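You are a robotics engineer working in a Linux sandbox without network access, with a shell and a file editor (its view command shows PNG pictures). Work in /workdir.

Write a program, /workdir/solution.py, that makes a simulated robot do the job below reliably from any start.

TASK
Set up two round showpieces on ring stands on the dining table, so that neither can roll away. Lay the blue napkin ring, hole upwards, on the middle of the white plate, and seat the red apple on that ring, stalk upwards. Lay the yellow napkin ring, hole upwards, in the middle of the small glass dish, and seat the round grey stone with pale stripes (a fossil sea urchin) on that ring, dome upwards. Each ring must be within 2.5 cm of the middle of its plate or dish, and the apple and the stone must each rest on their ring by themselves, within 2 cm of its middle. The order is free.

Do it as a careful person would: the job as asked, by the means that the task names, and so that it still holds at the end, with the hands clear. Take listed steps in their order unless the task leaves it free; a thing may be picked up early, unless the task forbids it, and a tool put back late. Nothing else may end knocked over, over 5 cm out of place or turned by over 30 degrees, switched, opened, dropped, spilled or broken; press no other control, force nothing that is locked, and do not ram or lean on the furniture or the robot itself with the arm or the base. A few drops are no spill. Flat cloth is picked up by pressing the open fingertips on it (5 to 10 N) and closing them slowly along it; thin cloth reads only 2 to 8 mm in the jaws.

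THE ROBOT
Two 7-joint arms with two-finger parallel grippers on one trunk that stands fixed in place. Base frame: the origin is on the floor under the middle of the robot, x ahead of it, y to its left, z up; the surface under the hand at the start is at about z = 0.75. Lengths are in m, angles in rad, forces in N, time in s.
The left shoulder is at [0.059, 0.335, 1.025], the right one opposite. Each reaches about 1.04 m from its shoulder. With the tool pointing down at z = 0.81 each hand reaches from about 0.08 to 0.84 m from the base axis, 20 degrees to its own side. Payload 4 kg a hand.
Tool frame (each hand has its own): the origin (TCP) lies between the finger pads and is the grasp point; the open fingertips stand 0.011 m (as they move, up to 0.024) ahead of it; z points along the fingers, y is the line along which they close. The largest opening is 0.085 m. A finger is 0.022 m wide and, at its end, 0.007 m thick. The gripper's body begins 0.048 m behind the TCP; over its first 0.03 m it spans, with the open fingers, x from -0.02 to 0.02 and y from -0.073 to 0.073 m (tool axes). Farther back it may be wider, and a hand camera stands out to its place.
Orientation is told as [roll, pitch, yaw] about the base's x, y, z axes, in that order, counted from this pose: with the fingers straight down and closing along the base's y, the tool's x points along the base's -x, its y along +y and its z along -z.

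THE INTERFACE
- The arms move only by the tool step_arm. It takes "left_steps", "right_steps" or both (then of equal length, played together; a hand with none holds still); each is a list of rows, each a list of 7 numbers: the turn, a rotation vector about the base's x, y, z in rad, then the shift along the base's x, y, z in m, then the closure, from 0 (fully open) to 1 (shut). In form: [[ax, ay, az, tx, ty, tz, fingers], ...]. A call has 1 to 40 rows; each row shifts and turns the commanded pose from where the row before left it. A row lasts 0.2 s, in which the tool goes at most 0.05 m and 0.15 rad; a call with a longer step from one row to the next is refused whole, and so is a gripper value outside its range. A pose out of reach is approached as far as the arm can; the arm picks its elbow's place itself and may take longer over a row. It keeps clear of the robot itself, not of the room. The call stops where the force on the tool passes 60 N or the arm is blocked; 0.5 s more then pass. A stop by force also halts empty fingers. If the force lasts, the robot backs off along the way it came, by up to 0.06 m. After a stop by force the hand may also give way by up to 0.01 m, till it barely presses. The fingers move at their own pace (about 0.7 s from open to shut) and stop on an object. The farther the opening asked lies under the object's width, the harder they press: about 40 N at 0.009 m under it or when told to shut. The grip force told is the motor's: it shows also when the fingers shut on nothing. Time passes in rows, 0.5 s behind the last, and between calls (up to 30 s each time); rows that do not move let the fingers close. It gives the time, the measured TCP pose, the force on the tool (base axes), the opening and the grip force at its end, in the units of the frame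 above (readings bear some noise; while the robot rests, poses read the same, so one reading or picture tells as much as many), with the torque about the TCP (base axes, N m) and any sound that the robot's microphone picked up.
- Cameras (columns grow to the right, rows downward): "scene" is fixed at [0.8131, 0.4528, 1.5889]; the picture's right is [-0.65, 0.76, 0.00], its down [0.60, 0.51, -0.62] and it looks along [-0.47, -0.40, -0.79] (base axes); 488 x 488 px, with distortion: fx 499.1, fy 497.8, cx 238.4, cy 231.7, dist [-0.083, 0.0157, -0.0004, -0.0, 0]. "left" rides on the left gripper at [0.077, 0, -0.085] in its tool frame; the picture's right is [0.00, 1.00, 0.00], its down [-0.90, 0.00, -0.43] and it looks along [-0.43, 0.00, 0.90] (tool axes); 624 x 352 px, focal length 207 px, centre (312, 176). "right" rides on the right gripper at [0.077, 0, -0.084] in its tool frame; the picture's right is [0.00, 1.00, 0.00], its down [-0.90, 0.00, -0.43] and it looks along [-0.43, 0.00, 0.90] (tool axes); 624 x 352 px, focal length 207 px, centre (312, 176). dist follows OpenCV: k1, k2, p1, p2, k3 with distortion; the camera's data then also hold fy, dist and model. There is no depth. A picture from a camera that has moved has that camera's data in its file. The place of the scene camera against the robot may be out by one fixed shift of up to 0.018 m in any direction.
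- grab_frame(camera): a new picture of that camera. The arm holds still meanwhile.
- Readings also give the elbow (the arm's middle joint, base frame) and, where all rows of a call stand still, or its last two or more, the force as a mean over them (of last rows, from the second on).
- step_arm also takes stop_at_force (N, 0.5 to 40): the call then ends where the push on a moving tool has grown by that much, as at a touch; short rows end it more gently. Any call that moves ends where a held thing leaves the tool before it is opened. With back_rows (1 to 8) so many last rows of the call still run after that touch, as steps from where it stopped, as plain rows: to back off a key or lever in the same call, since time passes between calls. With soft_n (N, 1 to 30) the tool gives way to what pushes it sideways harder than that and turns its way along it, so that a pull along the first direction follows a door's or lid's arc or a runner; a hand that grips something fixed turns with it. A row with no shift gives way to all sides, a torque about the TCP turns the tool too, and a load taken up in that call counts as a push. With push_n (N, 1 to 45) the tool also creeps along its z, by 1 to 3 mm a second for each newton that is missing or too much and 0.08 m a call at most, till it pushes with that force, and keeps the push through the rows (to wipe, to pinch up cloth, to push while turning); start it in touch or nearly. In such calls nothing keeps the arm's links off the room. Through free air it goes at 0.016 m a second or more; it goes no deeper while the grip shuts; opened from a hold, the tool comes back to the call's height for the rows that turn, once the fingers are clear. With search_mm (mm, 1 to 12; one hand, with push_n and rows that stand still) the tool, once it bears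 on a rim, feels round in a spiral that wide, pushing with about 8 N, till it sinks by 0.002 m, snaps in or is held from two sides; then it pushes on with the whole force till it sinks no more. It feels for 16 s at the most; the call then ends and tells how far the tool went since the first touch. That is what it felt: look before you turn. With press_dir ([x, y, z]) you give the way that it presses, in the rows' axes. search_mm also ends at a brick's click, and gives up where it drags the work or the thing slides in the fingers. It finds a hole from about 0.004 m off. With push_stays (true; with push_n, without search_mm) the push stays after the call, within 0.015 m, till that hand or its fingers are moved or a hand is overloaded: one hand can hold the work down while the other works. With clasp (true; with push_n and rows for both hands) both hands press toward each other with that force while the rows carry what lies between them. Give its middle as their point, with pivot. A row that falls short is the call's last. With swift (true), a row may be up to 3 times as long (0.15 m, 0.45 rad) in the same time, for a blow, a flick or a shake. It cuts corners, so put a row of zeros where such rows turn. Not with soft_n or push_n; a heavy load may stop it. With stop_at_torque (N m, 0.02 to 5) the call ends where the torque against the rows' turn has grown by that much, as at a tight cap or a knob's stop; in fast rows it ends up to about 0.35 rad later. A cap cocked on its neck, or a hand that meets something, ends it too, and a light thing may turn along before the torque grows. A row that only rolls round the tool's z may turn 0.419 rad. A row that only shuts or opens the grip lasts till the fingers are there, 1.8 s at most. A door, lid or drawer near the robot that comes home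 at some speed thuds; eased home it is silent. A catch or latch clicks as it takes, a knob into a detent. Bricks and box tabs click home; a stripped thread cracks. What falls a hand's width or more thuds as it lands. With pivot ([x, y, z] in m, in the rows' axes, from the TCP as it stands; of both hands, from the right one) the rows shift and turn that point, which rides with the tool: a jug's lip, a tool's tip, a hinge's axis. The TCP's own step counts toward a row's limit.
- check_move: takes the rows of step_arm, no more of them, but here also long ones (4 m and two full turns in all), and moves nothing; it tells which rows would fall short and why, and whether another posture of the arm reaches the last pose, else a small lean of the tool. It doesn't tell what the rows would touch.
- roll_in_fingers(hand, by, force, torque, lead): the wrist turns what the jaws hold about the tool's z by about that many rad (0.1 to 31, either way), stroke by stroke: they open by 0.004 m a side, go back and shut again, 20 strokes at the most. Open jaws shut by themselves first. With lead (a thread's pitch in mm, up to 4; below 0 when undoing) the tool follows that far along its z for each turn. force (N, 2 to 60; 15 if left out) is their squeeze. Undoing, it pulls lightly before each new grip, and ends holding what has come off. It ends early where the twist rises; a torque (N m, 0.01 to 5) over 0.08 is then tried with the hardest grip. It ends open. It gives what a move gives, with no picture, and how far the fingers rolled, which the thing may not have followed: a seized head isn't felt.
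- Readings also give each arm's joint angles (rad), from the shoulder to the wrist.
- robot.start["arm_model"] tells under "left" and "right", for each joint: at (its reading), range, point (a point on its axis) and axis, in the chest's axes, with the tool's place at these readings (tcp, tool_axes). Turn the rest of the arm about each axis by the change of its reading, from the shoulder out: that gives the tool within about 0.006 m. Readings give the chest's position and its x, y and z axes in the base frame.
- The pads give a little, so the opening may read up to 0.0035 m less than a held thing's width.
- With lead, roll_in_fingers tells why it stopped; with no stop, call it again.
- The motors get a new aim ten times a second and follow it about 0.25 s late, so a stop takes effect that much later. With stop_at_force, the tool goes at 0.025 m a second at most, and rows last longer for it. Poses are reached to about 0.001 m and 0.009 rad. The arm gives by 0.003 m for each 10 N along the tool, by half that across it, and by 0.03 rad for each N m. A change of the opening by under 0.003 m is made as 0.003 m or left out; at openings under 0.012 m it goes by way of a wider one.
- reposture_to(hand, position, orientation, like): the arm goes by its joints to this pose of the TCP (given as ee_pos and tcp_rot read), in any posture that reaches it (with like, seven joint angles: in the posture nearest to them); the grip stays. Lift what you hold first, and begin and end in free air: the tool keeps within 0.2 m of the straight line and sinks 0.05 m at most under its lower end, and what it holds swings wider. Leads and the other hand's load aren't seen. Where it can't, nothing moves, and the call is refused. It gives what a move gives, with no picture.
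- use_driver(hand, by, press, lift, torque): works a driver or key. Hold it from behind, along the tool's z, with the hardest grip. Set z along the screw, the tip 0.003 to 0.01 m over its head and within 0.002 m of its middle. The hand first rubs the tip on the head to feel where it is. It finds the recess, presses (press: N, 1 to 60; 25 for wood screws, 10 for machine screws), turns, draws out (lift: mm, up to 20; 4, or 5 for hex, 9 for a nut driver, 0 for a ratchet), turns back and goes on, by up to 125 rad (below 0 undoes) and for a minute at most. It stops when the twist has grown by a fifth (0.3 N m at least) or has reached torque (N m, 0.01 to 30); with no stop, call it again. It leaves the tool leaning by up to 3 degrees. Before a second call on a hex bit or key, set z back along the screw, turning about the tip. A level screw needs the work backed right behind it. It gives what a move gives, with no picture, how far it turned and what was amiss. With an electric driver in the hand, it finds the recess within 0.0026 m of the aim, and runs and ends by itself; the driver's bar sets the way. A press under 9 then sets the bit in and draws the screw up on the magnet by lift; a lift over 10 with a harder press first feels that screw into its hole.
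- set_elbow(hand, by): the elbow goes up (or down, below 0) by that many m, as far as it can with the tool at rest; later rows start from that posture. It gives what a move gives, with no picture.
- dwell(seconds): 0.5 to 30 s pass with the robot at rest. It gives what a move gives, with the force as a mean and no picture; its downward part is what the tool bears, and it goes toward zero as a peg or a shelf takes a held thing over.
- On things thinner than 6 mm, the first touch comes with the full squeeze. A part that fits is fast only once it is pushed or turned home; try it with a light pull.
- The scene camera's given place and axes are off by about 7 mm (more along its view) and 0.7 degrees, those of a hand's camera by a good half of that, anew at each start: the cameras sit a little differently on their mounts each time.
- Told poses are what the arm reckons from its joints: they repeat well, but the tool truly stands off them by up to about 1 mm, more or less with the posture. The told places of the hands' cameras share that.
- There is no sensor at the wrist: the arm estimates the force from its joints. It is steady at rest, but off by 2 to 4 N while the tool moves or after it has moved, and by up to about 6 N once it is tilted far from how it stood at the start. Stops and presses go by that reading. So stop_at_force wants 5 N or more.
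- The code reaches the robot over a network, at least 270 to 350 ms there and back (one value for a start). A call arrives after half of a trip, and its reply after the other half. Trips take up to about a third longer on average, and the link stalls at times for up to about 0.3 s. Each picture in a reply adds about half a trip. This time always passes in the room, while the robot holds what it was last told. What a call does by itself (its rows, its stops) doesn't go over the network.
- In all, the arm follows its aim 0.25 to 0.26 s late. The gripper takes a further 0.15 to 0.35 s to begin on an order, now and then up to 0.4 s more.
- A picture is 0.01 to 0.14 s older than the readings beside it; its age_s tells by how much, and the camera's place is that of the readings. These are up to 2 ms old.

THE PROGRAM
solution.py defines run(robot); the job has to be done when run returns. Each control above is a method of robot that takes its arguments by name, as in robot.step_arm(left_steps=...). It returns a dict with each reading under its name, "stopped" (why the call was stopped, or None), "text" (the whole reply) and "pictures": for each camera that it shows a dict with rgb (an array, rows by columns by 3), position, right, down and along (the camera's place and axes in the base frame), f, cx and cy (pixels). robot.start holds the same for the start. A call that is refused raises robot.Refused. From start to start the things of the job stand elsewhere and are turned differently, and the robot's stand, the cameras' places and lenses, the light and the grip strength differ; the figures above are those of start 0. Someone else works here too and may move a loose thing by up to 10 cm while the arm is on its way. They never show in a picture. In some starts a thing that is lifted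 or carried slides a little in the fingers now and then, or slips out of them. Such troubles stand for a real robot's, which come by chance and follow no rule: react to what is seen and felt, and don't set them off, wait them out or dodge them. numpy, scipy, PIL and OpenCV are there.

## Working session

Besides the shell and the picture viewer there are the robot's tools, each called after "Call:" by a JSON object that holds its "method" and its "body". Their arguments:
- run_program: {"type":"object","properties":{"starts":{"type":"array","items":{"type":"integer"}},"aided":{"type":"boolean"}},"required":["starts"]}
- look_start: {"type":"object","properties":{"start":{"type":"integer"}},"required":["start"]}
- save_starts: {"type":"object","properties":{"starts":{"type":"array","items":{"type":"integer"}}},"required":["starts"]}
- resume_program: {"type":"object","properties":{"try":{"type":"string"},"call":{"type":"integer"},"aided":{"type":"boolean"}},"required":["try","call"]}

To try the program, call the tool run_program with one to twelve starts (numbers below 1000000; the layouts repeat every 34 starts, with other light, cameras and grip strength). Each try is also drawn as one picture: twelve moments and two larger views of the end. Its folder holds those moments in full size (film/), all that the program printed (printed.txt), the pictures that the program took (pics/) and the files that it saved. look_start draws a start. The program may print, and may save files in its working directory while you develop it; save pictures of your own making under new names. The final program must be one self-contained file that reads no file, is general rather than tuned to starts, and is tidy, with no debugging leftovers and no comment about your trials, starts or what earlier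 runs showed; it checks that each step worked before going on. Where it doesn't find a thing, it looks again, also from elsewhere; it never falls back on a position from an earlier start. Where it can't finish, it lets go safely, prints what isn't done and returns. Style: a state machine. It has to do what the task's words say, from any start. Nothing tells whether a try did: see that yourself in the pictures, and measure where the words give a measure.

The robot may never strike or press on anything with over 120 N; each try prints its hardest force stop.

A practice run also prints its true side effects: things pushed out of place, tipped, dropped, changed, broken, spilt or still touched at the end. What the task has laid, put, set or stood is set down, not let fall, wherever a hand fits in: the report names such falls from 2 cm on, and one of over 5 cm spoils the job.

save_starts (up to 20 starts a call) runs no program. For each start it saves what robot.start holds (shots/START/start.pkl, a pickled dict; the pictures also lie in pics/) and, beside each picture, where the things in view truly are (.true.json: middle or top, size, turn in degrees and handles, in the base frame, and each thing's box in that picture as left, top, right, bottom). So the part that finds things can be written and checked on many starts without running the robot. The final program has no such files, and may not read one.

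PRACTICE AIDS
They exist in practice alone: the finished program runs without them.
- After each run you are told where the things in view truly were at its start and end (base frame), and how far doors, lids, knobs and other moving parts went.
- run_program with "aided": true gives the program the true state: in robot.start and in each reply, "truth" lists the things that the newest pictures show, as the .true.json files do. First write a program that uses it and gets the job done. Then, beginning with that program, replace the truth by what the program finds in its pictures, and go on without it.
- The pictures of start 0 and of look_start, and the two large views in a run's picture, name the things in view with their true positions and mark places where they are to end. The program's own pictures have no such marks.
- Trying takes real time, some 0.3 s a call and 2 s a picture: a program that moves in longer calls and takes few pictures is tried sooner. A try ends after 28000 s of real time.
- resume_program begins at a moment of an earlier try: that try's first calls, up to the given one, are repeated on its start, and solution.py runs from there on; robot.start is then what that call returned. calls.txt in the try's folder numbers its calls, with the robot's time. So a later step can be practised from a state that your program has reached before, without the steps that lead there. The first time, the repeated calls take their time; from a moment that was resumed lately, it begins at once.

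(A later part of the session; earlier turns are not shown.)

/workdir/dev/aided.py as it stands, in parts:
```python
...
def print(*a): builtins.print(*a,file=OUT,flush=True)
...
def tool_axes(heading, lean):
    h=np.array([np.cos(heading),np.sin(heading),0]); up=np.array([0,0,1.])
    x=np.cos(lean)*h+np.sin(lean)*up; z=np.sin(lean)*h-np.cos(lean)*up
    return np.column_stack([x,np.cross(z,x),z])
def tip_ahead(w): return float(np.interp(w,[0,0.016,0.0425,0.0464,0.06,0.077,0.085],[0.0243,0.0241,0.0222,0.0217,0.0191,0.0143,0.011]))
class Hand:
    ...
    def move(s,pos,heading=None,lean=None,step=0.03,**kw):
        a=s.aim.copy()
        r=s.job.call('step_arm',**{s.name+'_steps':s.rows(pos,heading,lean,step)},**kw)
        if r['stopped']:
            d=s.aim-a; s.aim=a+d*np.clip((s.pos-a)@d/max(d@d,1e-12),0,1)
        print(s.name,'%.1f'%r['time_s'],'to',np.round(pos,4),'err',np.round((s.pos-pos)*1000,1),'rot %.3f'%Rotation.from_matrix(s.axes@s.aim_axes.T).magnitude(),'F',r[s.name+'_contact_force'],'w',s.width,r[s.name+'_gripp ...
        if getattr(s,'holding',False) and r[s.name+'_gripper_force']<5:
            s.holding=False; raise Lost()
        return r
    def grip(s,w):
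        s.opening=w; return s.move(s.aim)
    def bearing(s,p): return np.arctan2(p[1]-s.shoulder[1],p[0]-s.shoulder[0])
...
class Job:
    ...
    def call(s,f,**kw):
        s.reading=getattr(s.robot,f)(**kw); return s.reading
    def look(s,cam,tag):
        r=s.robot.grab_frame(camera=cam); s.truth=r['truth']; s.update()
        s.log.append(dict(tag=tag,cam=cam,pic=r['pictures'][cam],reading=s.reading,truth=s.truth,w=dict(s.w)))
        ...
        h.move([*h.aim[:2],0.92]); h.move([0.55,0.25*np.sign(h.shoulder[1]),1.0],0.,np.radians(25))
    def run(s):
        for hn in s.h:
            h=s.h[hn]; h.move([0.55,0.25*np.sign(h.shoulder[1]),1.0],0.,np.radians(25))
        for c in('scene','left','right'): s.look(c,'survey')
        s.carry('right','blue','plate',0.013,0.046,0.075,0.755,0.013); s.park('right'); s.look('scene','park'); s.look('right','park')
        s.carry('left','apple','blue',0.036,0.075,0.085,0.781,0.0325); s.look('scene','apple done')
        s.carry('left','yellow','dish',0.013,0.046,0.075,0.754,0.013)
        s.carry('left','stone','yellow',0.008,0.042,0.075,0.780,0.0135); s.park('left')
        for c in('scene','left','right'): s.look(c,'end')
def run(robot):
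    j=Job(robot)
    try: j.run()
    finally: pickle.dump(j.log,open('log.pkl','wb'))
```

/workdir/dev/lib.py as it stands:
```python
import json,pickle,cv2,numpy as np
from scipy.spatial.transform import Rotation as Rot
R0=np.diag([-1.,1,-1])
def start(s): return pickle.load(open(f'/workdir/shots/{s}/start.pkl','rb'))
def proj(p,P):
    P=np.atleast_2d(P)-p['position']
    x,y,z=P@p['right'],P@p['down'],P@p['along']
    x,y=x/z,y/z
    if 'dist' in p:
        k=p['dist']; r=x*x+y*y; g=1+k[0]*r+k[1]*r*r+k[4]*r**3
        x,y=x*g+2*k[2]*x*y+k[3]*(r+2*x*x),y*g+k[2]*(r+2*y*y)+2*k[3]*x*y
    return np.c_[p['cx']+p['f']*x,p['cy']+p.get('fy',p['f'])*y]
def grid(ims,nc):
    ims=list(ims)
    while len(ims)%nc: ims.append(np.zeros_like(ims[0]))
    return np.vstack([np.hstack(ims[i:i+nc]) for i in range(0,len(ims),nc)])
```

```bash
cd /workdir; for s in 6 7 9 13; do echo == $s; grep -B3 -A0 -E "^LOST [ys]" runs/004_start$s/out.txt | cut -c1-260; grep -E "^LOST at|hover sees" runs/004_start$s/out.txt; done; grep -h "hover sees" runs/004_start3/out.txt; grep -h -A24 -m1 "^LOST y" runs/004_start13/out.txt | tail -6; grep -hE "^in hand" runs/004*/out.txt | awk '$NF>0' ; grep -h "^touch" runs/004*/out.txt | awk '{printf "%.1f ", $2*1000}'
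```

```text
== 6
before [0.39  0.189 0.763] [0.354 0.249 0.763]
left 98.6 to [0.3501 0.2501 0.7782] err [ 1.7  0.5 19. ] rot 0.005 F [0.3, 1.2, 1.2] w 0.0328 0.0 None []
left 100.2 to [0.3501 0.2501 0.8282] err [ 1.8 -0.1 19. ] rot 0.005 F [-0.9, -1.5, -1.3] w 0.0328 0.2 None []
LOST yellow [0.3519 0.25   0.8472]
--
before [ 0.67  -0.02   0.763] [ 0.67  -0.02   0.763]
left 151.6 to [ 0.6655 -0.0174  0.777 ] err [ 1.2  0.3 16.5] rot 0.010 F [0.3, 0.0, 0.0] w 0.0293 0.0 None []
left 153.3 to [ 0.6655 -0.0174  0.827 ] err [ 0.9  1.1 16.5] rot 0.010 F [-0.2, -0.7, -1.1] w 0.0293 0.0 None []
LOST stone [ 0.6664 -0.0163  0.8435]
--
before [ 0.67  -0.02   0.763] [ 0.67  -0.02   0.763]
left 169.2 to [ 0.6655 -0.0174  0.777 ] err [ 1.3  0.3 16.5] rot 0.010 F [0.2, 0.7, 1.9] w 0.0293 0.0 None []
left 170.9 to [ 0.6655 -0.0174  0.827 ] err [ 1.8  0.7 16.7] rot 0.010 F [-0.7, 0.2, -2.2] w 0.0293 0.0 None []
LOST stone [ 0.6673 -0.0167  0.8437]
--
before [ 0.67  -0.02   0.763] [ 0.67  -0.02   0.763]
left 186.6 to [ 0.6655 -0.0174  0.777 ] err [ 1.3  0.5 15.9] rot 0.010 F [0.6, 0.2, 0.9] w 0.0293 0.1 None []
left 188.2 to [ 0.6655 -0.0174  0.827 ] err [ 0.5 -0.  15.7] rot 0.010 F [1.8, 0.4, -2.4] w 0.0293 0.0 None []
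LOST stone [ 0.666  -0.0174  0.8427]
hover sees [0. 0. 0.]
hover sees [0. 0. 0.]
hover sees [0. 0. 0.]
LOST at [0.39  0.189 0.763] 0
hover sees [0. 0. 0.]
hover sees [0. 0. 0.]
LOST at [ 0.67  -0.02   0.763] 0
hover sees [0. 0. 0.]
LOST at [ 0.67  -0.02   0.763] 0
hover sees [0. 0. 0.]
LOST at [ 0.67  -0.02   0.763] 0
== 7
before [ 0.67  -0.02   0.763] [ 0.67  -0.02   0.763]
left 132.6 to [ 0.6655 -0.0174  0.777 ] err [-0.2 -0.6 -0.3] rot 0.005 F [-0.1, -1.0, 2.9] w 0.0411 43.3 None []
left 134.1 to [ 0.6655 -0.0174  0.827 ] err [-1.2 -0.7 -0.2] rot 0.005 F [1.1, -0.6, 1.1] w 0.034 1.7 None []
LOST stone [ 0.6643 -0.0181  0.8268]
hover sees [0. 0. 0.]
hover sees [-0.002 -0.023  0.   ]
hover sees [0. 0. 0.]
hover sees [0. 0. 0.]
hover sees [0. 0. 0.]
hover sees [0. 0. 0.]
LOST at [ 0.656 -0.034  0.763] 0
hover sees [0. 0. 0.]
== 9
before [0.67  0.03  0.763] [0.67  0.03  0.763]
left 131.4 to [0.6653 0.0323 0.777 ] err [ 0.1 -1.7 -0.1] rot 0.003 F [0.0, -0.9, -2.1] w 0.0412 36.5 None []
left 132.9 to [0.6653 0.0323 0.827 ] err [ 0.6 -1.6 -1.7] rot 0.004 F [-1.5, -1.1, -1.1] w 0.0288 0.0 stopped in row 4 (left hand): the held thing left the tool; the commanded pose is now the measured one []
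LOST stone [0.6659 0.0307 0.8253]
hover sees [0. 0. 0.]
hover sees [0. 0. 0.]
hover sees [0. 0. 0.]
hover sees [0. 0. 0.]
LOST at [0.67  0.025 0.763] 0
hover sees [0. 0. 0.]
== 13
in hand [-0.0022 -0.      0.0151] expected [0.     0.     0.0158] 0
left 95.1 to [0.5339 0.3231 0.8421] err [ 0.5  0.7 -0.3] rot 0.002 F [0.8, -0.3, 0.6] w 0.0423 27.8 None []
left 96.4 to [0.6503 0.1429 0.8421] err [-71.3 112.8   0.5] rot 0.180 F [-0.9, -1.5, 1.6] w 0.0332 0.1 stopped in row 4 (left hand): the held thing left the tool; the commanded pose is now the measured one []
LOST yellow [0.579  0.2557 0.8426]
hover sees [0. 0. 0.]
hover sees [0. 0. 0.]
hover sees [0. 0. 0.]
LOST at [0.627 0.316 0.763] 180
hover sees [0. 0. 0.]
hover sees [0. 0. 0.]
hover sees [0. 0. 0.]
hover sees [0. 0. 0.]
hover sees [0. 0. 0.]
hover sees [0. 0. 0.]
hover sees [0. 0. 0.]
chest position: [-0.0001, -0.0, 1.0247]
chest axes: [[1.0, 0.0002, -0.0001], [-0.0002, 1.0, 0.0001], [0.0001, -0.0001, 1.0]]
stopped in row 4 (left hand): the held thing left the tool; the commanded pose is now the measured one
left 99.2 to [0.5779 0.255  0.8421] err [0.9 0.9 0.7] rot 0.181 F [-0.7, -0.7, 0.7] w 0.0853 0.0 None []
left 100.7 to [0.5779 0.255  0.92  ] err [0.7 0.5 1.1] rot 0.180 F [-0.6, -0.6, -0.2] w 0.0853 0.0 None []
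LOST at [0.627 0.316 0.763] 180
in hand [-0.0005  0.0005  0.0141] 1
in hand [ 0.0008 -0.0003  0.0154] expected [-0.      0.      0.0158] 1
in hand [ 0.001  -0.0008  0.0145] 1
in hand [-0.0029  0.0002  0.0072] 2
in hand [-0.0002  0.0006  0.0145] expected [ 0.0014 -0.      0.0149] 1
in hand [-0.0016  0.0004  0.0157] expected [-0.     -0.      0.0158] 180
in hand [-0.0016  0.0007  0.0151] 180
in hand [-0.0022 -0.0002  0.0079] 2
in hand [0.0014 0.     0.0146] expected [0.0014 0.     0.0149] 1
in hand [0.0018 0.     0.0145] 1
in hand [-0.0056  0.0006  0.0333] expected [-0.     -0.      0.0158] 1
in hand [-0.0063 -0.0003  0.033 ] 1
in hand [-0.0033 -0.0003  0.014 ] 3
in hand [-0.0001 -0.      0.0086] 2
in hand [-0.0027 -0.0005  0.015 ] 1
in hand [-0.0023  0.      0.0059] 3
in hand [ 0.0008 -0.      0.0144] expected [0.0014 0.     0.0149] 1
in hand [ 0.0014 -0.0004  0.0157] 5
in hand [-0.0034  0.      0.0042] 4
in hand [0.0006 0.     0.0143] expected [ 0.0014 -0.      0.0149] 1
in hand [0.0007 0.0006 0.0145] 2
0.7 -0.4 -0.3 0.3 0.4 -0.2 0.2 -0.3 0.5 1.4 -0.2 0.7 0.6 -0.0 0.7 0.3 0.1 0.6 -0.1 0.7 0.7 1.2 0.5 0.3 0.2 0.6 -0.4 0.7 0.5 0.3 -0.1 0.2 0.2 0.9 4.3 1.1 1.2 0.8 0.8 0.8 1.2 0.8 1.5 0.5 2.1 0.6 0.9 
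```

```bash
cd /workdir; grep -A12 -m1 "^-- yellow" runs/004_start6/out.txt | cut -c1-330; grep -B4 -A3 -m1 "^before \[0.39" runs/004_start6/out.txt | tail -3| cut -c1-200; echo; grep -h "stopped" runs/004*/out.txt | sed -E 's/.*stopped in row [0-9]+//' | sort | uniq -c; grep -h "\['" runs/004*/out.txt | head; for s in 3 7; do grep -B6 -A1 MOVED runs/004_start$s/out.txt | cut -c1-100; done
```

```text
-- yellow lean 14.999999999999998
left 83.6 to [ 0.4534 -0.0097  0.9   ] err [-0.6  1.   0.3] rot 0.006 F [-1.1, -0.2, -1.2] w 0.0853 0.0 None []
left 86.5 to [0.3501 0.2501 0.9   ] err [-0.4  1.4  0.2] rot 0.005 F [1.8, -0.9, -0.6] w 0.0752 0.0 None []
hover sees [0. 0. 0.]
left 88.5 to [0.3501 0.2501 0.8332] err [-0.7  0.9 -0.4] rot 0.000 F [0.6, -0.5, -0.2] w 0.0752 0.0 None []
left 96.4 to [0.3501 0.2501 0.7782] err [ 1.5  0.4 18.8] rot 0.005 F [0.4, 1.1, 1.4] w 0.0752 0.0 None []
before [0.39  0.189 0.763] [0.354 0.249 0.763]
left 98.6 to [0.3501 0.2501 0.7782] err [ 1.7  0.5 19. ] rot 0.005 F [0.3, 1.2, 1.2] w 0.0328 0.0 None []
left 100.2 to [0.3501 0.2501 0.8282] err [ 1.8 -0.1 19. ] rot 0.005 F [-0.9, -1.5, -1.3] w 0.0328 0.2 None []
LOST yellow [0.3519 0.25   0.8472]
time_s: 100.2
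left_ee_pos: [0.3519, 0.25, 0.8472]
left_tcp_rot: [0.002, 0.258, 2.854]
left 98.6 to [0.3501 0.2501 0.7782] err [ 1.7  0.5 19. ] rot 0.005 F [0.3, 1.2, 1.2] w 0.0328 0.0 None []
left 100.2 to [0.3501 0.2501 0.8282] err [ 1.8 -0.1 19. ] rot 0.005 F [-0.9, -1.5, -1.3] w 0.0328 0.2 None []
LOST yellow [0.3519 0.25   0.8472]

     34  (left hand): the force on the tool changed by as much as was asked; the commanded pose now lies on the row's line, as far along as the tool got []
      2  (left hand): the held thing left the tool; the commanded pose is now the measured one
      2  (left hand): the held thing left the tool; the commanded pose is now the measured one []
     12  (right hand): the force on the tool changed by as much as was asked; the commanded pose now lies on the row's line, as far along as the tool got []
placed [0.64  0.127 0.767] 0 [0.64  0.129 0.766]
-- stone lean 14.999999999999998
left 110.5 to [0.6364 0.1303 0.9   ] err [ 0.3 -1.5  0.1] rot 0.007 F [-1.1, -0.9, -0.5] w 0.064 0.1
left 112.5 to [ 0.6655 -0.0174  0.9   ] err [ 0.1 -1.5 -0.6] rot 0.005 F [-2.5, -0.2, -0.6] w 0.0751
hover sees [0. 0. 0.]
left 114.4 to [ 0.6655 -0.0174  0.832 ] err [ 0.1 -1.6  0.2] rot 0.004 F [-1.1, -2.7, 0.6] w 0.0751 
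MOVED stone [ 0.67  -0.02   0.763] [ 0.669 -0.075  0.763]
-- stone lean 14.999999999999998
right 11.6 to [ 0.55 -0.25  1.  ] err [ 0.1 -0.2  1.4] rot 0.002 F [0.9, 1.6, -0.4] w 0.0851 0.0 Non
-- blue lean 14.999999999999998
right 14.0 to [ 0.55 -0.25  1.  ] err [ 0.2 -0.1  1.2] rot 0.002 F [0.8, 1.6, -0.4] w 0.0851 0.1 Non
right 16.0 to [ 0.4459 -0.3004  0.9   ] err [-0.6  0.2  0.4] rot 0.006 F [0.3, 0.8, 0.6] w 0.0751 0.
hover sees [0. 0. 0.]
right 18.0 to [ 0.4459 -0.3004  0.8332] err [ 0.1  0.4 -0.1] rot 0.004 F [-1.0, 1.7, 0.8] w 0.0751 0
MOVED blue [ 0.45  -0.3    0.763] [ 0.445 -0.357  0.763]
-- blue lean 14.999999999999998
right 19.8 to [ 0.4459 -0.3004  0.9   ] err [-0.3 -0.1  1.1] rot 0.007 F [-0.3, 1.2, -0.8] w 0.0751 
right 21.0 to [ 0.4409 -0.3568  0.9   ] err [-0.1  0.6  0.4] rot 0.008 F [0.2, 1.6, -0.1] w 0.0751 0
hover sees [-0.002 -0.023  0.   ]
right 22.9 to [ 0.4409 -0.3568  0.8332] err [-0.   0.5  0.7] rot 0.004 F [1.0, 0.8, 0.1] w 0.0751 0.
MOVED blue [ 0.445 -0.357  0.763] [ 0.443 -0.38   0.763]
-- blue lean 14.999999999999998
```

```bash
cd /workdir; cat >> dev/lib.py <<'E'
import glob
def logs(pat='00[34]_start*'):
    for d in sorted(glob.glob('/workdir/runs/'+pat)):
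        try: yield d.split('/')[-1],pickle.load(open(d+'/log.pkl','rb'))
        except FileNotFoundError: pass
def true_things(e):
    out={}
    for t in e['truth']:
        if 'centre' not in t: continue
        k={'apple':'apple','fossil sea urchin':'stone','glass dish':'dish','dinner plate':'plate','chequered mug':'mug'}.get(t['name']); c=np.array(t['centre'])
        if t['name']=='napkin ring':
            k='white'
            for kk in('blue','yellow'):
                if np.linalg.norm(c-e['w'][kk])<0.002: k=kk
        if k=='mug':
            a=np.radians(t['yaw']); c=c-0.0195*np.array([np.cos(a),np.sin(a),0])
        if k: out[k]=c
    return out
def tool(e):
    r=e['reading']; h=e['cam']
    return np.array(r[h+'_ee_pos']),Rot.from_euler('xyz',r[h+'_tcp_rot']).as_matrix()@R0
def crop(p,c,half,n=200):
    u=proj(p,c)[0]; sc=p['f']/((c-p['position'])@p['along']); k=n/(2*half*sc)
    M=np.array([[k,0,n/2-k*u[0]],[0,k,n/2-k*u[1]]])
    return cv2.warpAffine(p['rgb'][...,::-1],M,(n,n),flags=cv2.INTER_CUBIC),M
E
python3 - <<'E'
import sys; sys.path.insert(0,'dev')
from lib import *
rows=[]
for name,L in logs():
    row=[]
    for tag,k,half in [('blue near','blue',.04),('blue over','blue',.04),('apple short','blue',.04),('apple near','apple',.065),('yellow near','yellow',.04),('yellow over','yellow',.04),('stone short','yellow',.04),('survey','stone',.04),('stone hover','stone',.04),('stone at','stone',.04),('stone over','stone',.04),('stone after','stone',.04),('yellow short','dish',.08)]:
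        es=[e for e in L if e['tag']==tag and e['cam']!='scene']
        row.append(crop(es[0]['pic'],true_things(es[0]).get(k,es[0]['w'][k]),half,140)[0] if es else np.zeros((140,140,3),np.uint8))
    rows.append(np.hstack(row))
cv2.imwrite('dev/m1.png',np.vstack(rows[:13]))
E
```

```text
(no output)
```

View /workdir/dev/m1.png

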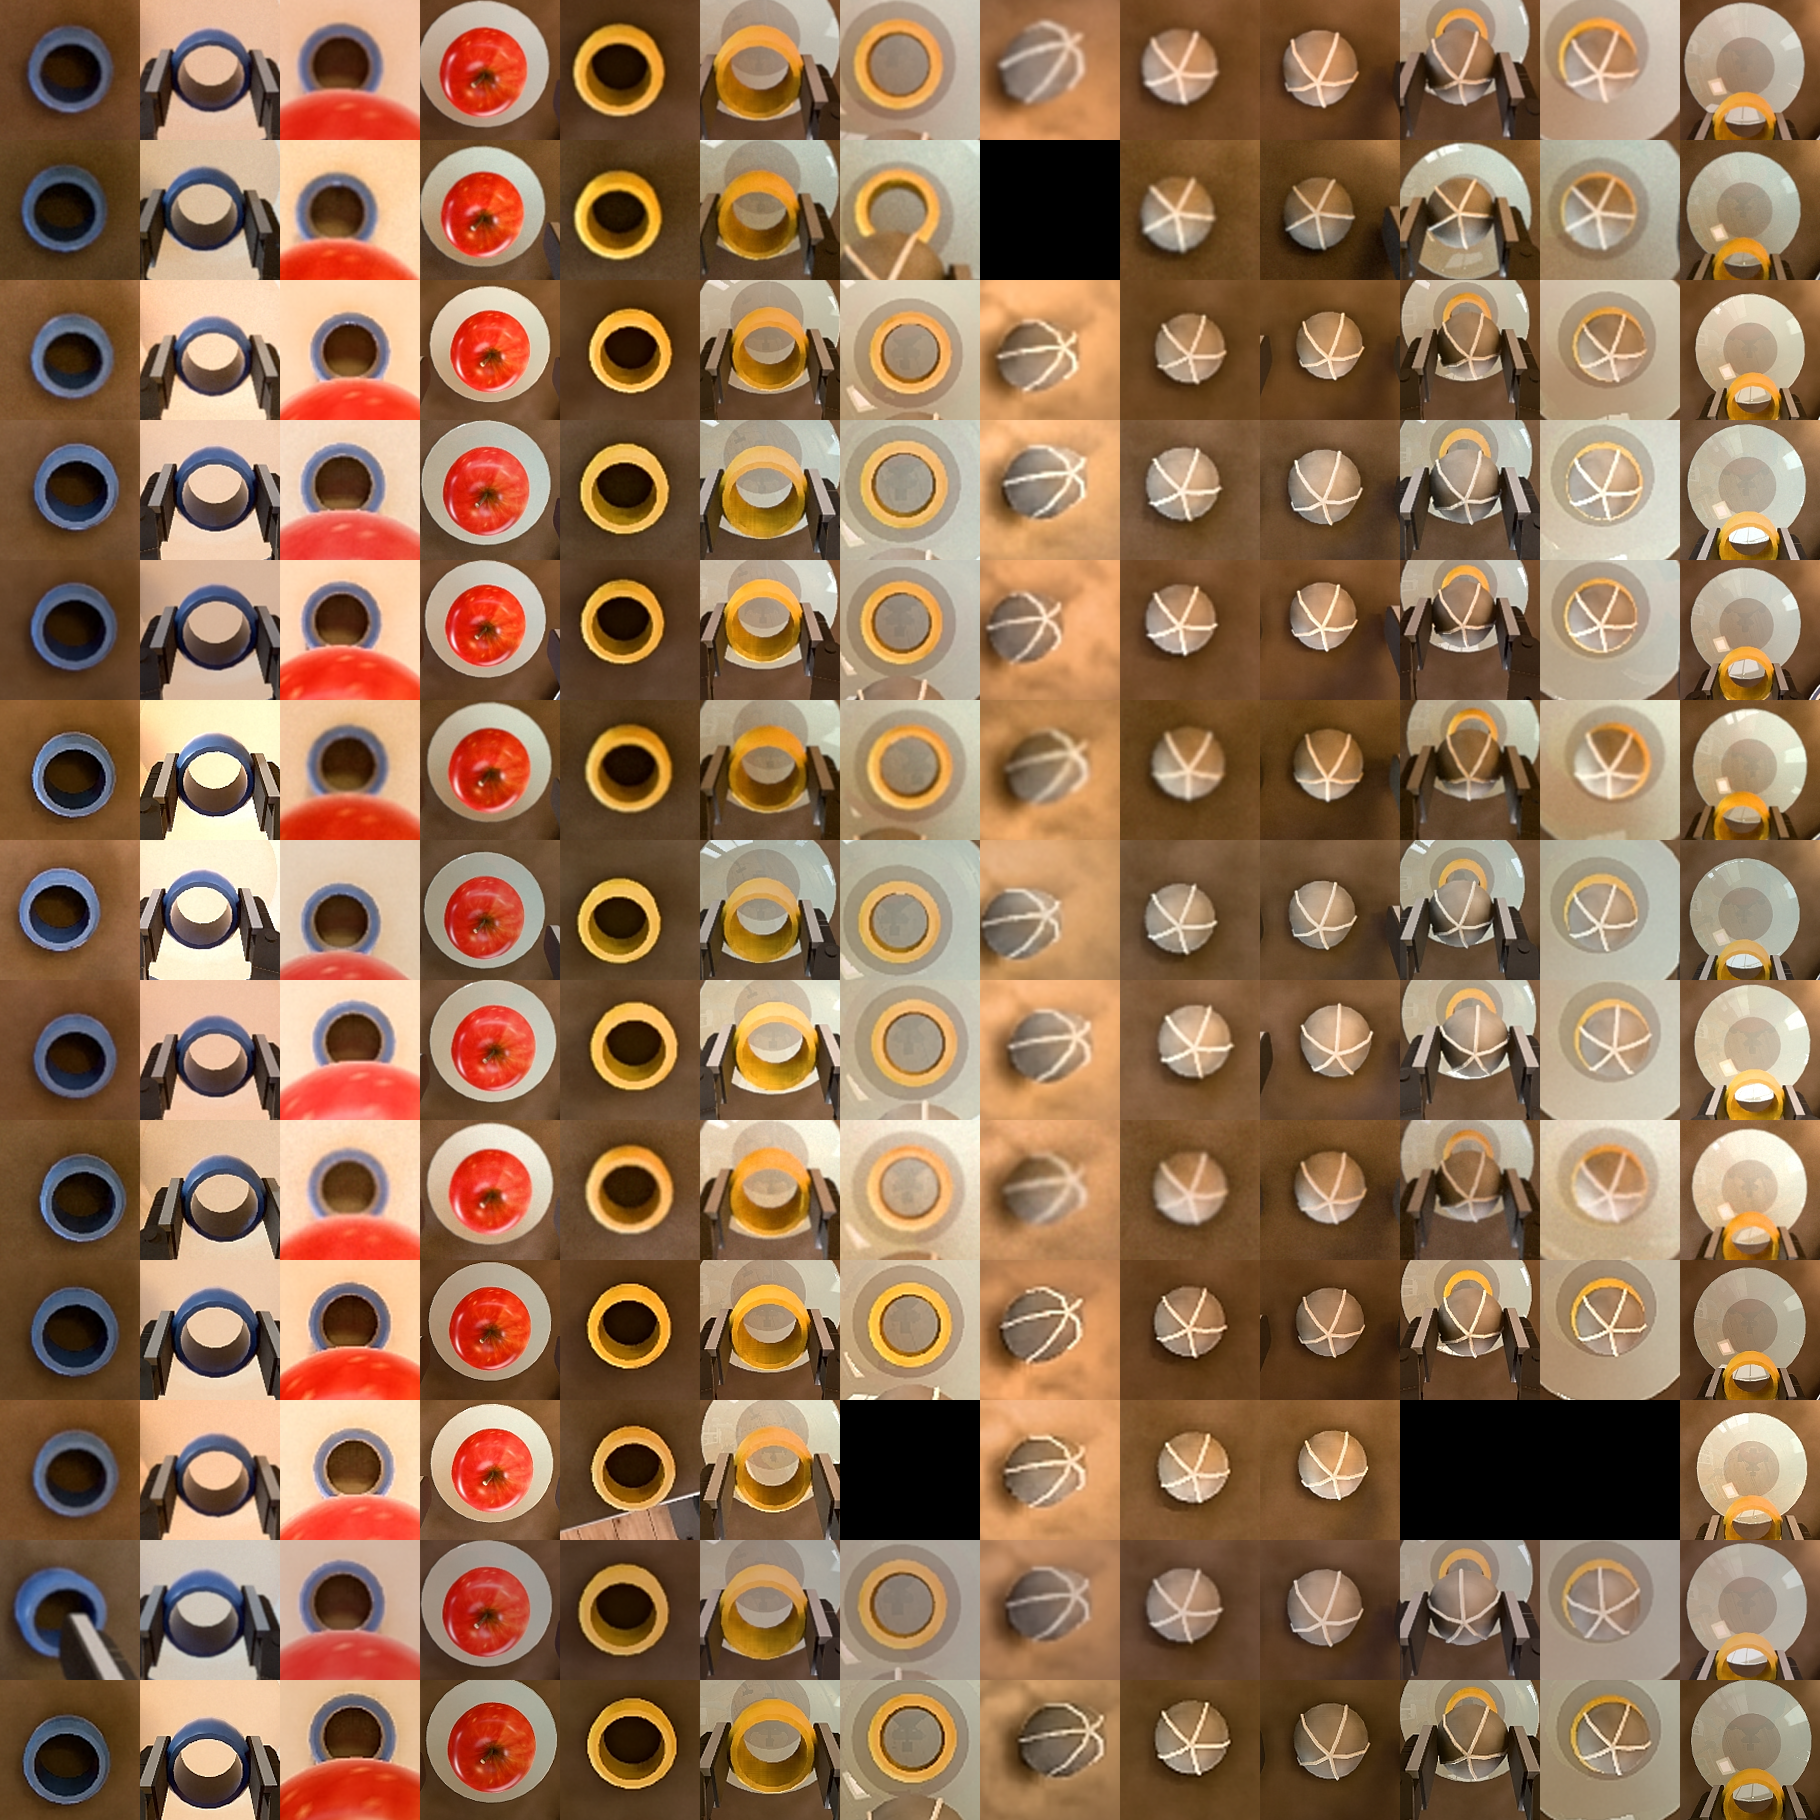

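```bash
cd /workdir; python3 - <<'E'
s=open('dev/aided.py').read()
s=s.replace("""        if r['stopped']:
            d=s.aim-a; s.aim=a+d*np.clip((s.pos-a)@d/max(d@d,1e-12),0,1)
""","""        if r['stopped'] and 'measured' not in r['stopped']:
            d=s.aim-a; s.aim=a+d*np.clip((s.pos-a)@d/max(d@d,1e-12),0,1)
        elif r['stopped'] or np.linalg.norm(s.pos-s.aim)>0.004: s.aim=s.pos; s.aim_axes=s.axes
""")
open('dev/aided.py','w').write(s)
i=s.index("    def run(s):"); j=s.index("def run(robot)")
new='''    def state(s,what):
        n={'apple':'apple','stone':'fossil sea urchin'}.get(what,'napkin ring')
        c=[t for t in s.truth if t['name']==n and np.linalg.norm(np.array(t['centre'])-s.w[what])<0.002]
        return (c[0]['centre'],c[0]['tilt'],c[0]['yaw'],c[0]['foot_top_z']) if c else None
    def drop(s,hn,what,to,height,speed,lean0,lean1,tag):
        h=s.h[hn]; half,width={'apple':(0.0325,0.075),'stone':(0.0135,0.042)}.get(what,(0.013,0.046))
        s.look('scene',tag+' before')
        if s.w[what][2]<0.74 or s.w[what][0]>0.78 or s.w[what][0]<0.36: return
        for _ in range(3):
            p=s.w[what].copy(); hd=h.bearing(p); A=tool_axes(hd,lean0)
            g=p+[0,0,{'apple':0.003,'stone':-0.004}.get(what,0)]-(tip_ahead(width)-{'apple':0.012,'stone':0.003}.get(what,0.006))*A[:,2]
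            h.opening=0.085; h.move([*h.aim[:2],0.9]); h.move([*g[:2],0.9],hd,lean0); h.move(g+[0,0,0.06]); s.call('dwell',seconds=1); s.look(hn,tag+' near')
            if np.linalg.norm(s.w[what]-p)<0.002: break
        h.move(g,step=0.01); h.grip(0.01)
        h.move(g+[0,0,0.07],step=0.02)
        hd=h.bearing(to); B=tool_axes(hd,lean1); e=np.array([to[0],to[1],0.75+half+height])-B@(A.T@(p-g))
        d=speed*0.2*np.array([np.cos(hd+1.2),np.sin(hd+1.2),0])
        h.move([*(e-4*d)[:2],max(e[2],g[2]+0.07)],hd,lean1); h.move(e-4*d,step=0.01)
        rows=h.rows(e-2*d,n=2); h.opening=0.085; rows+=h.rows(e+2*d,n=4)
        s.call('step_arm',**{hn+'_steps':rows}); h.aim=h.pos; h.aim_axes=h.axes
        s.w[what]=np.array([to[0],to[1],0.77])
        h.move([*h.aim[:2],0.9]); h.move([to[0]-0.02,to[1],0.93],hd,0.35); s.call('dwell',seconds=3); s.look(hn,tag+' fallen'); s.look('scene',tag+' fallen')
        builtins.print(tag,what,'h',height,'v',speed,'turn',round(np.degrees(lean1-lean0)),'->',s.state(what),'dist %.3f'%np.linalg.norm(s.w[what][:2]-to))
    def run(s):
        for hn in s.h:
            h=s.h[hn]; h.move([0.55,0.25*np.sign(h.shoulder[1]),1.0],0.,np.radians(25))
        for c in('scene','left','right'): s.look(c,'survey')
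        s.h['right'].move([0.4,-0.45,1.0])
        what=['apple','stone','yellow'][int(round(s.robot.start['pictures']['scene']['f']*10))%3] if 0 else WHAT
        to=np.array([0.52,0.22]) if what=='yellow' else np.array([0.47,0.22])
        for i,(hh,v) in enumerate([(0.02,0.05),(0.03,0.1),(0.04,0.05),(0.05,0.1),(0.06,0.1)]): s.drop('left',what,to,hh,v,0.,0.,'drop%d'%i)
        to=np.array([0.55,0.25])
        for i,(a,b) in enumerate([(0.5,-0.2),(0.6,-0.6),(0.6,-0.6)]): s.drop('left',what,to,0.015,0.,a,b,'turn%d'%i)
'''
open('dev/drops.py','w').write(s[:i]+new+s[j:]+"\nWHAT='apple'\n")
E
cp dev/drops.py solution.py
```

```text
(no output)
```

Call:
{"method": "run_program", "body": {"starts": [2,16], "aided": true}}

```text
start 2: the program ran to its end; ended at 232 s after 142 calls; force stops 0; side effects: none; picture: runs/005_start2/film.png
truly, at the start (base frame, m): napkin ring middle [0.45, -0.3, 0.763], turned 90.0 degrees; table plate top [0.455, -0.01, 0.755], turned 90.0 degrees; apple middle [0.64, 0.13, 0.787], turned 90.0 degrees; napkin ring middle [0.524, 0.341, 0.763], turned -81.0 degrees; table dish top [0.64, 0.13, 0.754], turned 90.0 degrees; fossil sea urchin middle [0.67, -0.02, 0.763], turned 90.0 degrees; chequered mug middle [0.556, -0.177, 0.8], turned -70.0 degrees; glass dish middle [0.64, 0.13, 0.766], turned 90.0 degrees; dinner plate middle [0.455, -0.01, 0.761], turned 90.0 degrees; napkin ring middle [0.6, -0.35, 0.763], turned 90.0 degrees
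truly, at the end (base frame, m): napkin ring middle [0.45, -0.3, 0.763], turned 90.0 degrees; table plate top [0.455, -0.01, 0.755], turned 90.0 degrees; apple middle [0.562, 0.255, 0.786], turned 87.0 degrees; napkin ring middle [0.524, 0.341, 0.763], turned -81.0 degrees; table dish top [0.64, 0.13, 0.754], turned 90.0 degrees; fossil sea urchin middle [0.67, -0.02, 0.763], turned 90.0 degrees; glass dish middle [0.64, 0.13, 0.766], turned 90.0 degrees; dinner plate middle [0.455, -0.01, 0.761], turned 90.0 degrees; napkin ring middle [0.6, -0.35, 0.763], turned 90.0 degrees; chequered mug middle [0.556, -0.177, 0.8], turned -70.0 degrees
drop0 apple h 0.02 v 0.05 turn 0 -> ([0.468, 0.231, 0.783], 0, 98.0, [0.75, 0.815]) dist 0.011
drop1 apple h 0.03 v 0.1 turn 0 -> ([0.471, 0.242, 0.783], 0, 109.0, [0.75, 0.815]) dist 0.022
drop2 apple h 0.04 v 0.05 turn 0 -> ([0.477, 0.211, 0.783], 0, 104.0, [0.75, 0.815]) dist 0.011
drop3 apple h 0.05 v 0.1 turn 0 -> ([0.469, 0.205, 0.783], 0, 105.0, [0.75, 0.815]) dist 0.015
drop4 apple h 0.06 v 0.1 turn 0 -> ([0.45, 0.206, 0.783], 0, 107.0, [0.75, 0.815]) dist 0.024
turn0 apple h 0.015 v 0.0 turn -40 -> ([0.582, 0.251, 0.786], 85, 90.0, [0.735, 0.837]) dist 0.032
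turn1 apple h 0.015 v 0.0 turn -69 -> ([0.574, 0.252, 0.782], 176, 63.0, [0.746, 0.819]) dist 0.024
turn2 apple h 0.015 v 0.0 turn -69 -> ([0.562, 0.255, 0.786], 100, 87.0, [0.73, 0.842]) dist 0.013

start 16: the program ran to its end; ended at 233 s after 142 calls; force stops 0; side effects: none; picture: runs/005_start16/film.png
truly, at the start (base frame, m): napkin ring middle [0.45, -0.3, 0.763], turned 90.0 degrees; table plate top [0.455, -0.01, 0.755], turned 90.0 degrees; apple middle [0.64, 0.13, 0.787], turned 90.0 degrees; napkin ring middle [0.41, 0.321, 0.763], turned -140.0 degrees; table dish top [0.64, 0.13, 0.754], turned 90.0 degrees; fossil sea urchin middle [0.67, -0.02, 0.763], turned 90.0 degrees; chequered mug middle [0.556, -0.177, 0.8], turned -70.0 degrees; glass dish middle [0.64, 0.13, 0.766], turned 90.0 degrees; napkin ring middle [0.6, -0.35, 0.763], turned 90.0 degrees; dinner plate middle [0.455, -0.01, 0.761], turned 90.0 degrees
truly, at the end (base frame, m): napkin ring middle [0.45, -0.3, 0.763], turned 90.0 degrees; table plate top [0.455, -0.01, 0.755], turned 90.0 degrees; apple middle [0.56, 0.262, 0.785], turned 93.0 degrees; napkin ring middle [0.41, 0.321, 0.763], turned -140.0 degrees; table dish top [0.64, 0.13, 0.754], turned 90.0 degrees; fossil sea urchin middle [0.67, -0.02, 0.763], turned 90.0 degrees; glass dish middle [0.64, 0.13, 0.766], turned 90.0 degrees; dinner plate middle [0.455, -0.01, 0.761], turned 90.0 degrees; napkin ring middle [0.6, -0.35, 0.763], turned 90.0 degrees; chequered mug middle [0.556, -0.177, 0.8], turned -70.0 degrees
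drop0 apple h 0.02 v 0.05 turn 0 -> ([0.467, 0.231, 0.783], 0, 94.0, [0.75, 0.815]) dist 0.011
drop1 apple h 0.03 v 0.1 turn 0 -> ([0.465, 0.242, 0.783], 0, 107.0, [0.75, 0.815]) dist 0.023
drop2 apple h 0.04 v 0.05 turn 0 -> ([0.478, 0.229, 0.783], 0, 98.0, [0.75, 0.815]) dist 0.012
drop3 apple h 0.05 v 0.1 turn 0 -> ([0.456, 0.234, 0.783], 0, 90.0, [0.75, 0.815]) dist 0.020
drop4 apple h 0.06 v 0.1 turn 0 -> ([0.439, 0.192, 0.783], 0, 90.0, [0.75, 0.815]) dist 0.042
turn0 apple h 0.015 v 0.0 turn -40 -> ([0.596, 0.288, 0.785], 101, 84.0, [0.726, 0.843]) dist 0.060
turn1 apple h 0.015 v 0.0 turn -69 -> ([0.554, 0.247, 0.782], 176, 127.0, [0.746, 0.819]) dist 0.005
turn2 apple h 0.015 v 0.0 turn -69 -> ([0.56, 0.262, 0.785], 99, 93.0, [0.732, 0.838]) dist 0.016
```

```bash
cd /workdir; sed -i "s/^WHAT=.*/WHAT='stone'/" solution.py
```

```text
(no output)
```

Call:
{"method": "run_program", "body": {"starts": [2,16], "aided": true}}

```text
start 2: the program ran to its end; ended at 234 s after 142 calls; force stops 0; side effects: none; picture: runs/006_start2/film.png
truly, at the start (base frame, m): napkin ring middle [0.45, -0.3, 0.763], turned 90.0 degrees; table plate top [0.455, -0.01, 0.755], turned 90.0 degrees; apple middle [0.64, 0.13, 0.787], turned 90.0 degrees; napkin ring middle [0.524, 0.341, 0.763], turned -81.0 degrees; table dish top [0.64, 0.13, 0.754], turned 90.0 degrees; fossil sea urchin middle [0.67, -0.02, 0.763], turned 90.0 degrees; chequered mug middle [0.556, -0.177, 0.8], turned -70.0 degrees; glass dish middle [0.64, 0.13, 0.766], turned 90.0 degrees; dinner plate middle [0.455, -0.01, 0.761], turned 90.0 degrees; napkin ring middle [0.6, -0.35, 0.763], turned 90.0 degrees
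truly, at the end (base frame, m): napkin ring middle [0.45, -0.3, 0.763], turned 90.0 degrees; table plate top [0.455, -0.01, 0.755], turned 90.0 degrees; apple middle [0.64, 0.13, 0.787], turned 90.0 degrees; napkin ring middle [0.524, 0.341, 0.763], turned -81.0 degrees; fossil sea urchin middle [0.517, 0.252, 0.763], turned 167.0 degrees; glass dish middle [0.64, 0.13, 0.766], turned 90.0 degrees; dinner plate middle [0.455, -0.01, 0.761], turned 90.0 degrees; napkin ring middle [0.6, -0.35, 0.763], turned 90.0 degrees; chequered mug middle [0.556, -0.177, 0.8], turned -70.0 degrees
drop0 stone h 0.02 v 0.05 turn 0 -> ([0.459, 0.204, 0.763], 0, 103.0, [0.75, 0.777]) dist 0.019
drop1 stone h 0.03 v 0.1 turn 0 -> ([0.464, 0.21, 0.763], 0, 103.0, [0.75, 0.777]) dist 0.012
drop2 stone h 0.04 v 0.05 turn 0 -> ([0.464, 0.214, 0.763], 0, 86.0, [0.75, 0.777]) dist 0.008
drop3 stone h 0.05 v 0.1 turn 0 -> ([0.458, 0.224, 0.763], 0, 115.0, [0.75, 0.777]) dist 0.013
drop4 stone h 0.06 v 0.1 turn 0 -> ([0.459, 0.206, 0.763], 0, 118.0, [0.75, 0.777]) dist 0.018
turn0 stone h 0.015 v 0.0 turn -40 -> ([0.53, 0.254, 0.763], 0, 126.0, [0.75, 0.777]) dist 0.020
turn1 stone h 0.015 v 0.0 turn -69 -> ([0.566, 0.247, 0.763], 0, 153.0, [0.75, 0.777]) dist 0.016
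turn2 stone h 0.015 v 0.0 turn -69 -> ([0.517, 0.252, 0.763], 0, 167.0, [0.75, 0.777]) dist 0.033

start 16: the program ran to its end; ended at 238 s after 142 calls; force stops 0; side effects: none; picture: runs/006_start16/film.png
truly, at the start (base frame, m): napkin ring middle [0.45, -0.3, 0.763], turned 90.0 degrees; table plate top [0.455, -0.01, 0.755], turned 90.0 degrees; apple middle [0.64, 0.13, 0.787], turned 90.0 degrees; napkin ring middle [0.41, 0.321, 0.763], turned -140.0 degrees; table dish top [0.64, 0.13, 0.754], turned 90.0 degrees; fossil sea urchin middle [0.67, -0.02, 0.763], turned 90.0 degrees; chequered mug middle [0.556, -0.177, 0.8], turned -70.0 degrees; glass dish middle [0.64, 0.13, 0.766], turned 90.0 degrees; napkin ring middle [0.6, -0.35, 0.763], turned 90.0 degrees; dinner plate middle [0.455, -0.01, 0.761], turned 90.0 degrees
truly, at the end (base frame, m): napkin ring middle [0.45, -0.3, 0.763], turned 90.0 degrees; table plate top [0.455, -0.01, 0.755], turned 90.0 degrees; apple middle [0.64, 0.13, 0.787], turned 90.0 degrees; napkin ring middle [0.41, 0.321, 0.763], turned -140.0 degrees; fossil sea urchin middle [0.521, 0.257, 0.763], turned -118.0 degrees; glass dish middle [0.64, 0.13, 0.766], turned 90.0 degrees; dinner plate middle [0.455, -0.01, 0.761], turned 90.0 degrees; napkin ring middle [0.6, -0.35, 0.763], turned 90.0 degrees; chequered mug middle [0.556, -0.177, 0.8], turned -70.0 degrees
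drop0 stone h 0.02 v 0.05 turn 0 -> ([0.463, 0.211, 0.763], 0, 103.0, [0.75, 0.777]) dist 0.011
drop1 stone h 0.03 v 0.1 turn 0 -> ([0.466, 0.214, 0.763], 0, 103.0, [0.75, 0.777]) dist 0.007
drop2 stone h 0.04 v 0.05 turn 0 -> ([0.461, 0.218, 0.763], 0, 106.0, [0.75, 0.777]) dist 0.009
drop3 stone h 0.05 v 0.1 turn 0 -> ([0.449, 0.224, 0.763], 0, 152.0, [0.75, 0.777]) dist 0.021
drop4 stone h 0.06 v 0.1 turn 0 -> ([0.458, 0.209, 0.763], 0, 164.0, [0.75, 0.777]) dist 0.016
turn0 stone h 0.015 v 0.0 turn -40 -> ([0.532, 0.253, 0.763], 0, 172.0, [0.75, 0.777]) dist 0.018
turn1 stone h 0.015 v 0.0 turn -69 -> ([0.515, 0.239, 0.763], 0, -121.0, [0.75, 0.777]) dist 0.037
turn2 stone h 0.015 v 0.0 turn -69 -> ([0.521, 0.257, 0.763], 0, -118.0, [0.75, 0.777]) dist 0.030
```

```bash
cd /workdir; sed -i "s/^WHAT=.*/WHAT='yellow'/" solution.py
```

```text
(no output)
```

Call:
{"method": "run_program", "body": {"starts": [2,16], "aided": true}}

```text
start 2: the program ran to its end; ended at 228 s after 142 calls; force stops 0; side effects: none; picture: runs/007_start2/film.png
truly, at the start (base frame, m): napkin ring middle [0.45, -0.3, 0.763], turned 90.0 degrees; table plate top [0.455, -0.01, 0.755], turned 90.0 degrees; apple middle [0.64, 0.13, 0.787], turned 90.0 degrees; napkin ring middle [0.524, 0.341, 0.763], turned -81.0 degrees; table dish top [0.64, 0.13, 0.754], turned 90.0 degrees; fossil sea urchin middle [0.67, -0.02, 0.763], turned 90.0 degrees; chequered mug middle [0.556, -0.177, 0.8], turned -70.0 degrees; glass dish middle [0.64, 0.13, 0.766], turned 90.0 degrees; dinner plate middle [0.455, -0.01, 0.761], turned 90.0 degrees; napkin ring middle [0.6, -0.35, 0.763], turned 90.0 degrees
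truly, at the end (base frame, m): napkin ring middle [0.45, -0.3, 0.763], turned 90.0 degrees; table plate top [0.455, -0.01, 0.755], turned 90.0 degrees; apple middle [0.64, 0.13, 0.787], turned 90.0 degrees; napkin ring middle [0.575, 0.396, 0.763], turned -85.0 degrees; fossil sea urchin middle [0.67, -0.02, 0.763], turned 90.0 degrees; glass dish middle [0.64, 0.13, 0.766], turned 90.0 degrees; dinner plate middle [0.455, -0.01, 0.761], turned 90.0 degrees; napkin ring middle [0.6, -0.35, 0.763], turned 90.0 degrees; chequered mug middle [0.556, -0.177, 0.8], turned -70.0 degrees
drop0 yellow h 0.02 v 0.05 turn 0 -> None dist 0.000
drop1 yellow h 0.03 v 0.1 turn 0 -> None dist 0.000
drop2 yellow h 0.04 v 0.05 turn 0 -> None dist 0.000
drop3 yellow h 0.05 v 0.1 turn 0 -> None dist 0.000
drop4 yellow h 0.06 v 0.1 turn 0 -> None dist 0.000
turn0 yellow h 0.015 v 0.0 turn -40 -> None dist 0.000
turn1 yellow h 0.015 v 0.0 turn -69 -> None dist 0.000
turn2 yellow h 0.015 v 0.0 turn -69 -> None dist 0.000

start 16: the program ran to its end; ended at 236 s after 142 calls; force stops 0; side effects: none; picture: runs/007_start16/film.png
truly, at the start (base frame, m): napkin ring middle [0.45, -0.3, 0.763], turned 90.0 degrees; table plate top [0.455, -0.01, 0.755], turned 90.0 degrees; apple middle [0.64, 0.13, 0.787], turned 90.0 degrees; napkin ring middle [0.41, 0.321, 0.763], turned -140.0 degrees; table dish top [0.64, 0.13, 0.754], turned 90.0 degrees; fossil sea urchin middle [0.67, -0.02, 0.763], turned 90.0 degrees; chequered mug middle [0.556, -0.177, 0.8], turned -70.0 degrees; glass dish middle [0.64, 0.13, 0.766], turned 90.0 degrees; napkin ring middle [0.6, -0.35, 0.763], turned 90.0 degrees; dinner plate middle [0.455, -0.01, 0.761], turned 90.0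 degrees
truly, at the end (base frame, m): napkin ring middle [0.45, -0.3, 0.763], turned 90.0 degrees; table plate top [0.455, -0.01, 0.755], turned 90.0 degrees; apple middle [0.64, 0.13, 0.787], turned 90.0 degrees; napkin ring middle [0.558, 0.248, 0.763], turned -33.0 degrees; fossil sea urchin middle [0.67, -0.02, 0.763], turned 90.0 degrees; glass dish middle [0.64, 0.13, 0.766], turned 90.0 degrees; dinner plate middle [0.455, -0.01, 0.761], turned 90.0 degrees; napkin ring middle [0.6, -0.35, 0.763], turned 90.0 degrees; chequered mug middle [0.556, -0.177, 0.8], turned -70.0 degrees
drop0 yellow h 0.02 v 0.05 turn 0 -> ([0.514, 0.21, 0.763], 0, -154.0, [0.75, 0.776]) dist 0.012
drop1 yellow h 0.03 v 0.1 turn 0 -> ([0.515, 0.214, 0.763], 0, -156.0, [0.75, 0.776]) dist 0.008
drop2 yellow h 0.04 v 0.05 turn 0 -> ([0.514, 0.212, 0.763], 0, -160.0, [0.75, 0.776]) dist 0.010
drop3 yellow h 0.05 v 0.1 turn 0 -> ([0.513, 0.208, 0.763], 0, -169.0, [0.75, 0.776]) dist 0.014
drop4 yellow h 0.06 v 0.1 turn 0 -> ([0.514, 0.21, 0.763], 0, -171.0, [0.75, 0.776]) dist 0.012
turn0 yellow h 0.015 v 0.0 turn -40 -> ([0.539, 0.252, 0.763], 0, -168.0, [0.75, 0.776]) dist 0.011
turn1 yellow h 0.015 v 0.0 turn -69 -> ([0.559, 0.248, 0.771], 90, -101.0, [0.741, 0.801]) dist 0.009
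turn2 yellow h 0.015 v 0.0 turn -69 -> ([0.558, 0.248, 0.763], 180, -33.0, [0.75, 0.776]) dist 0.008
```

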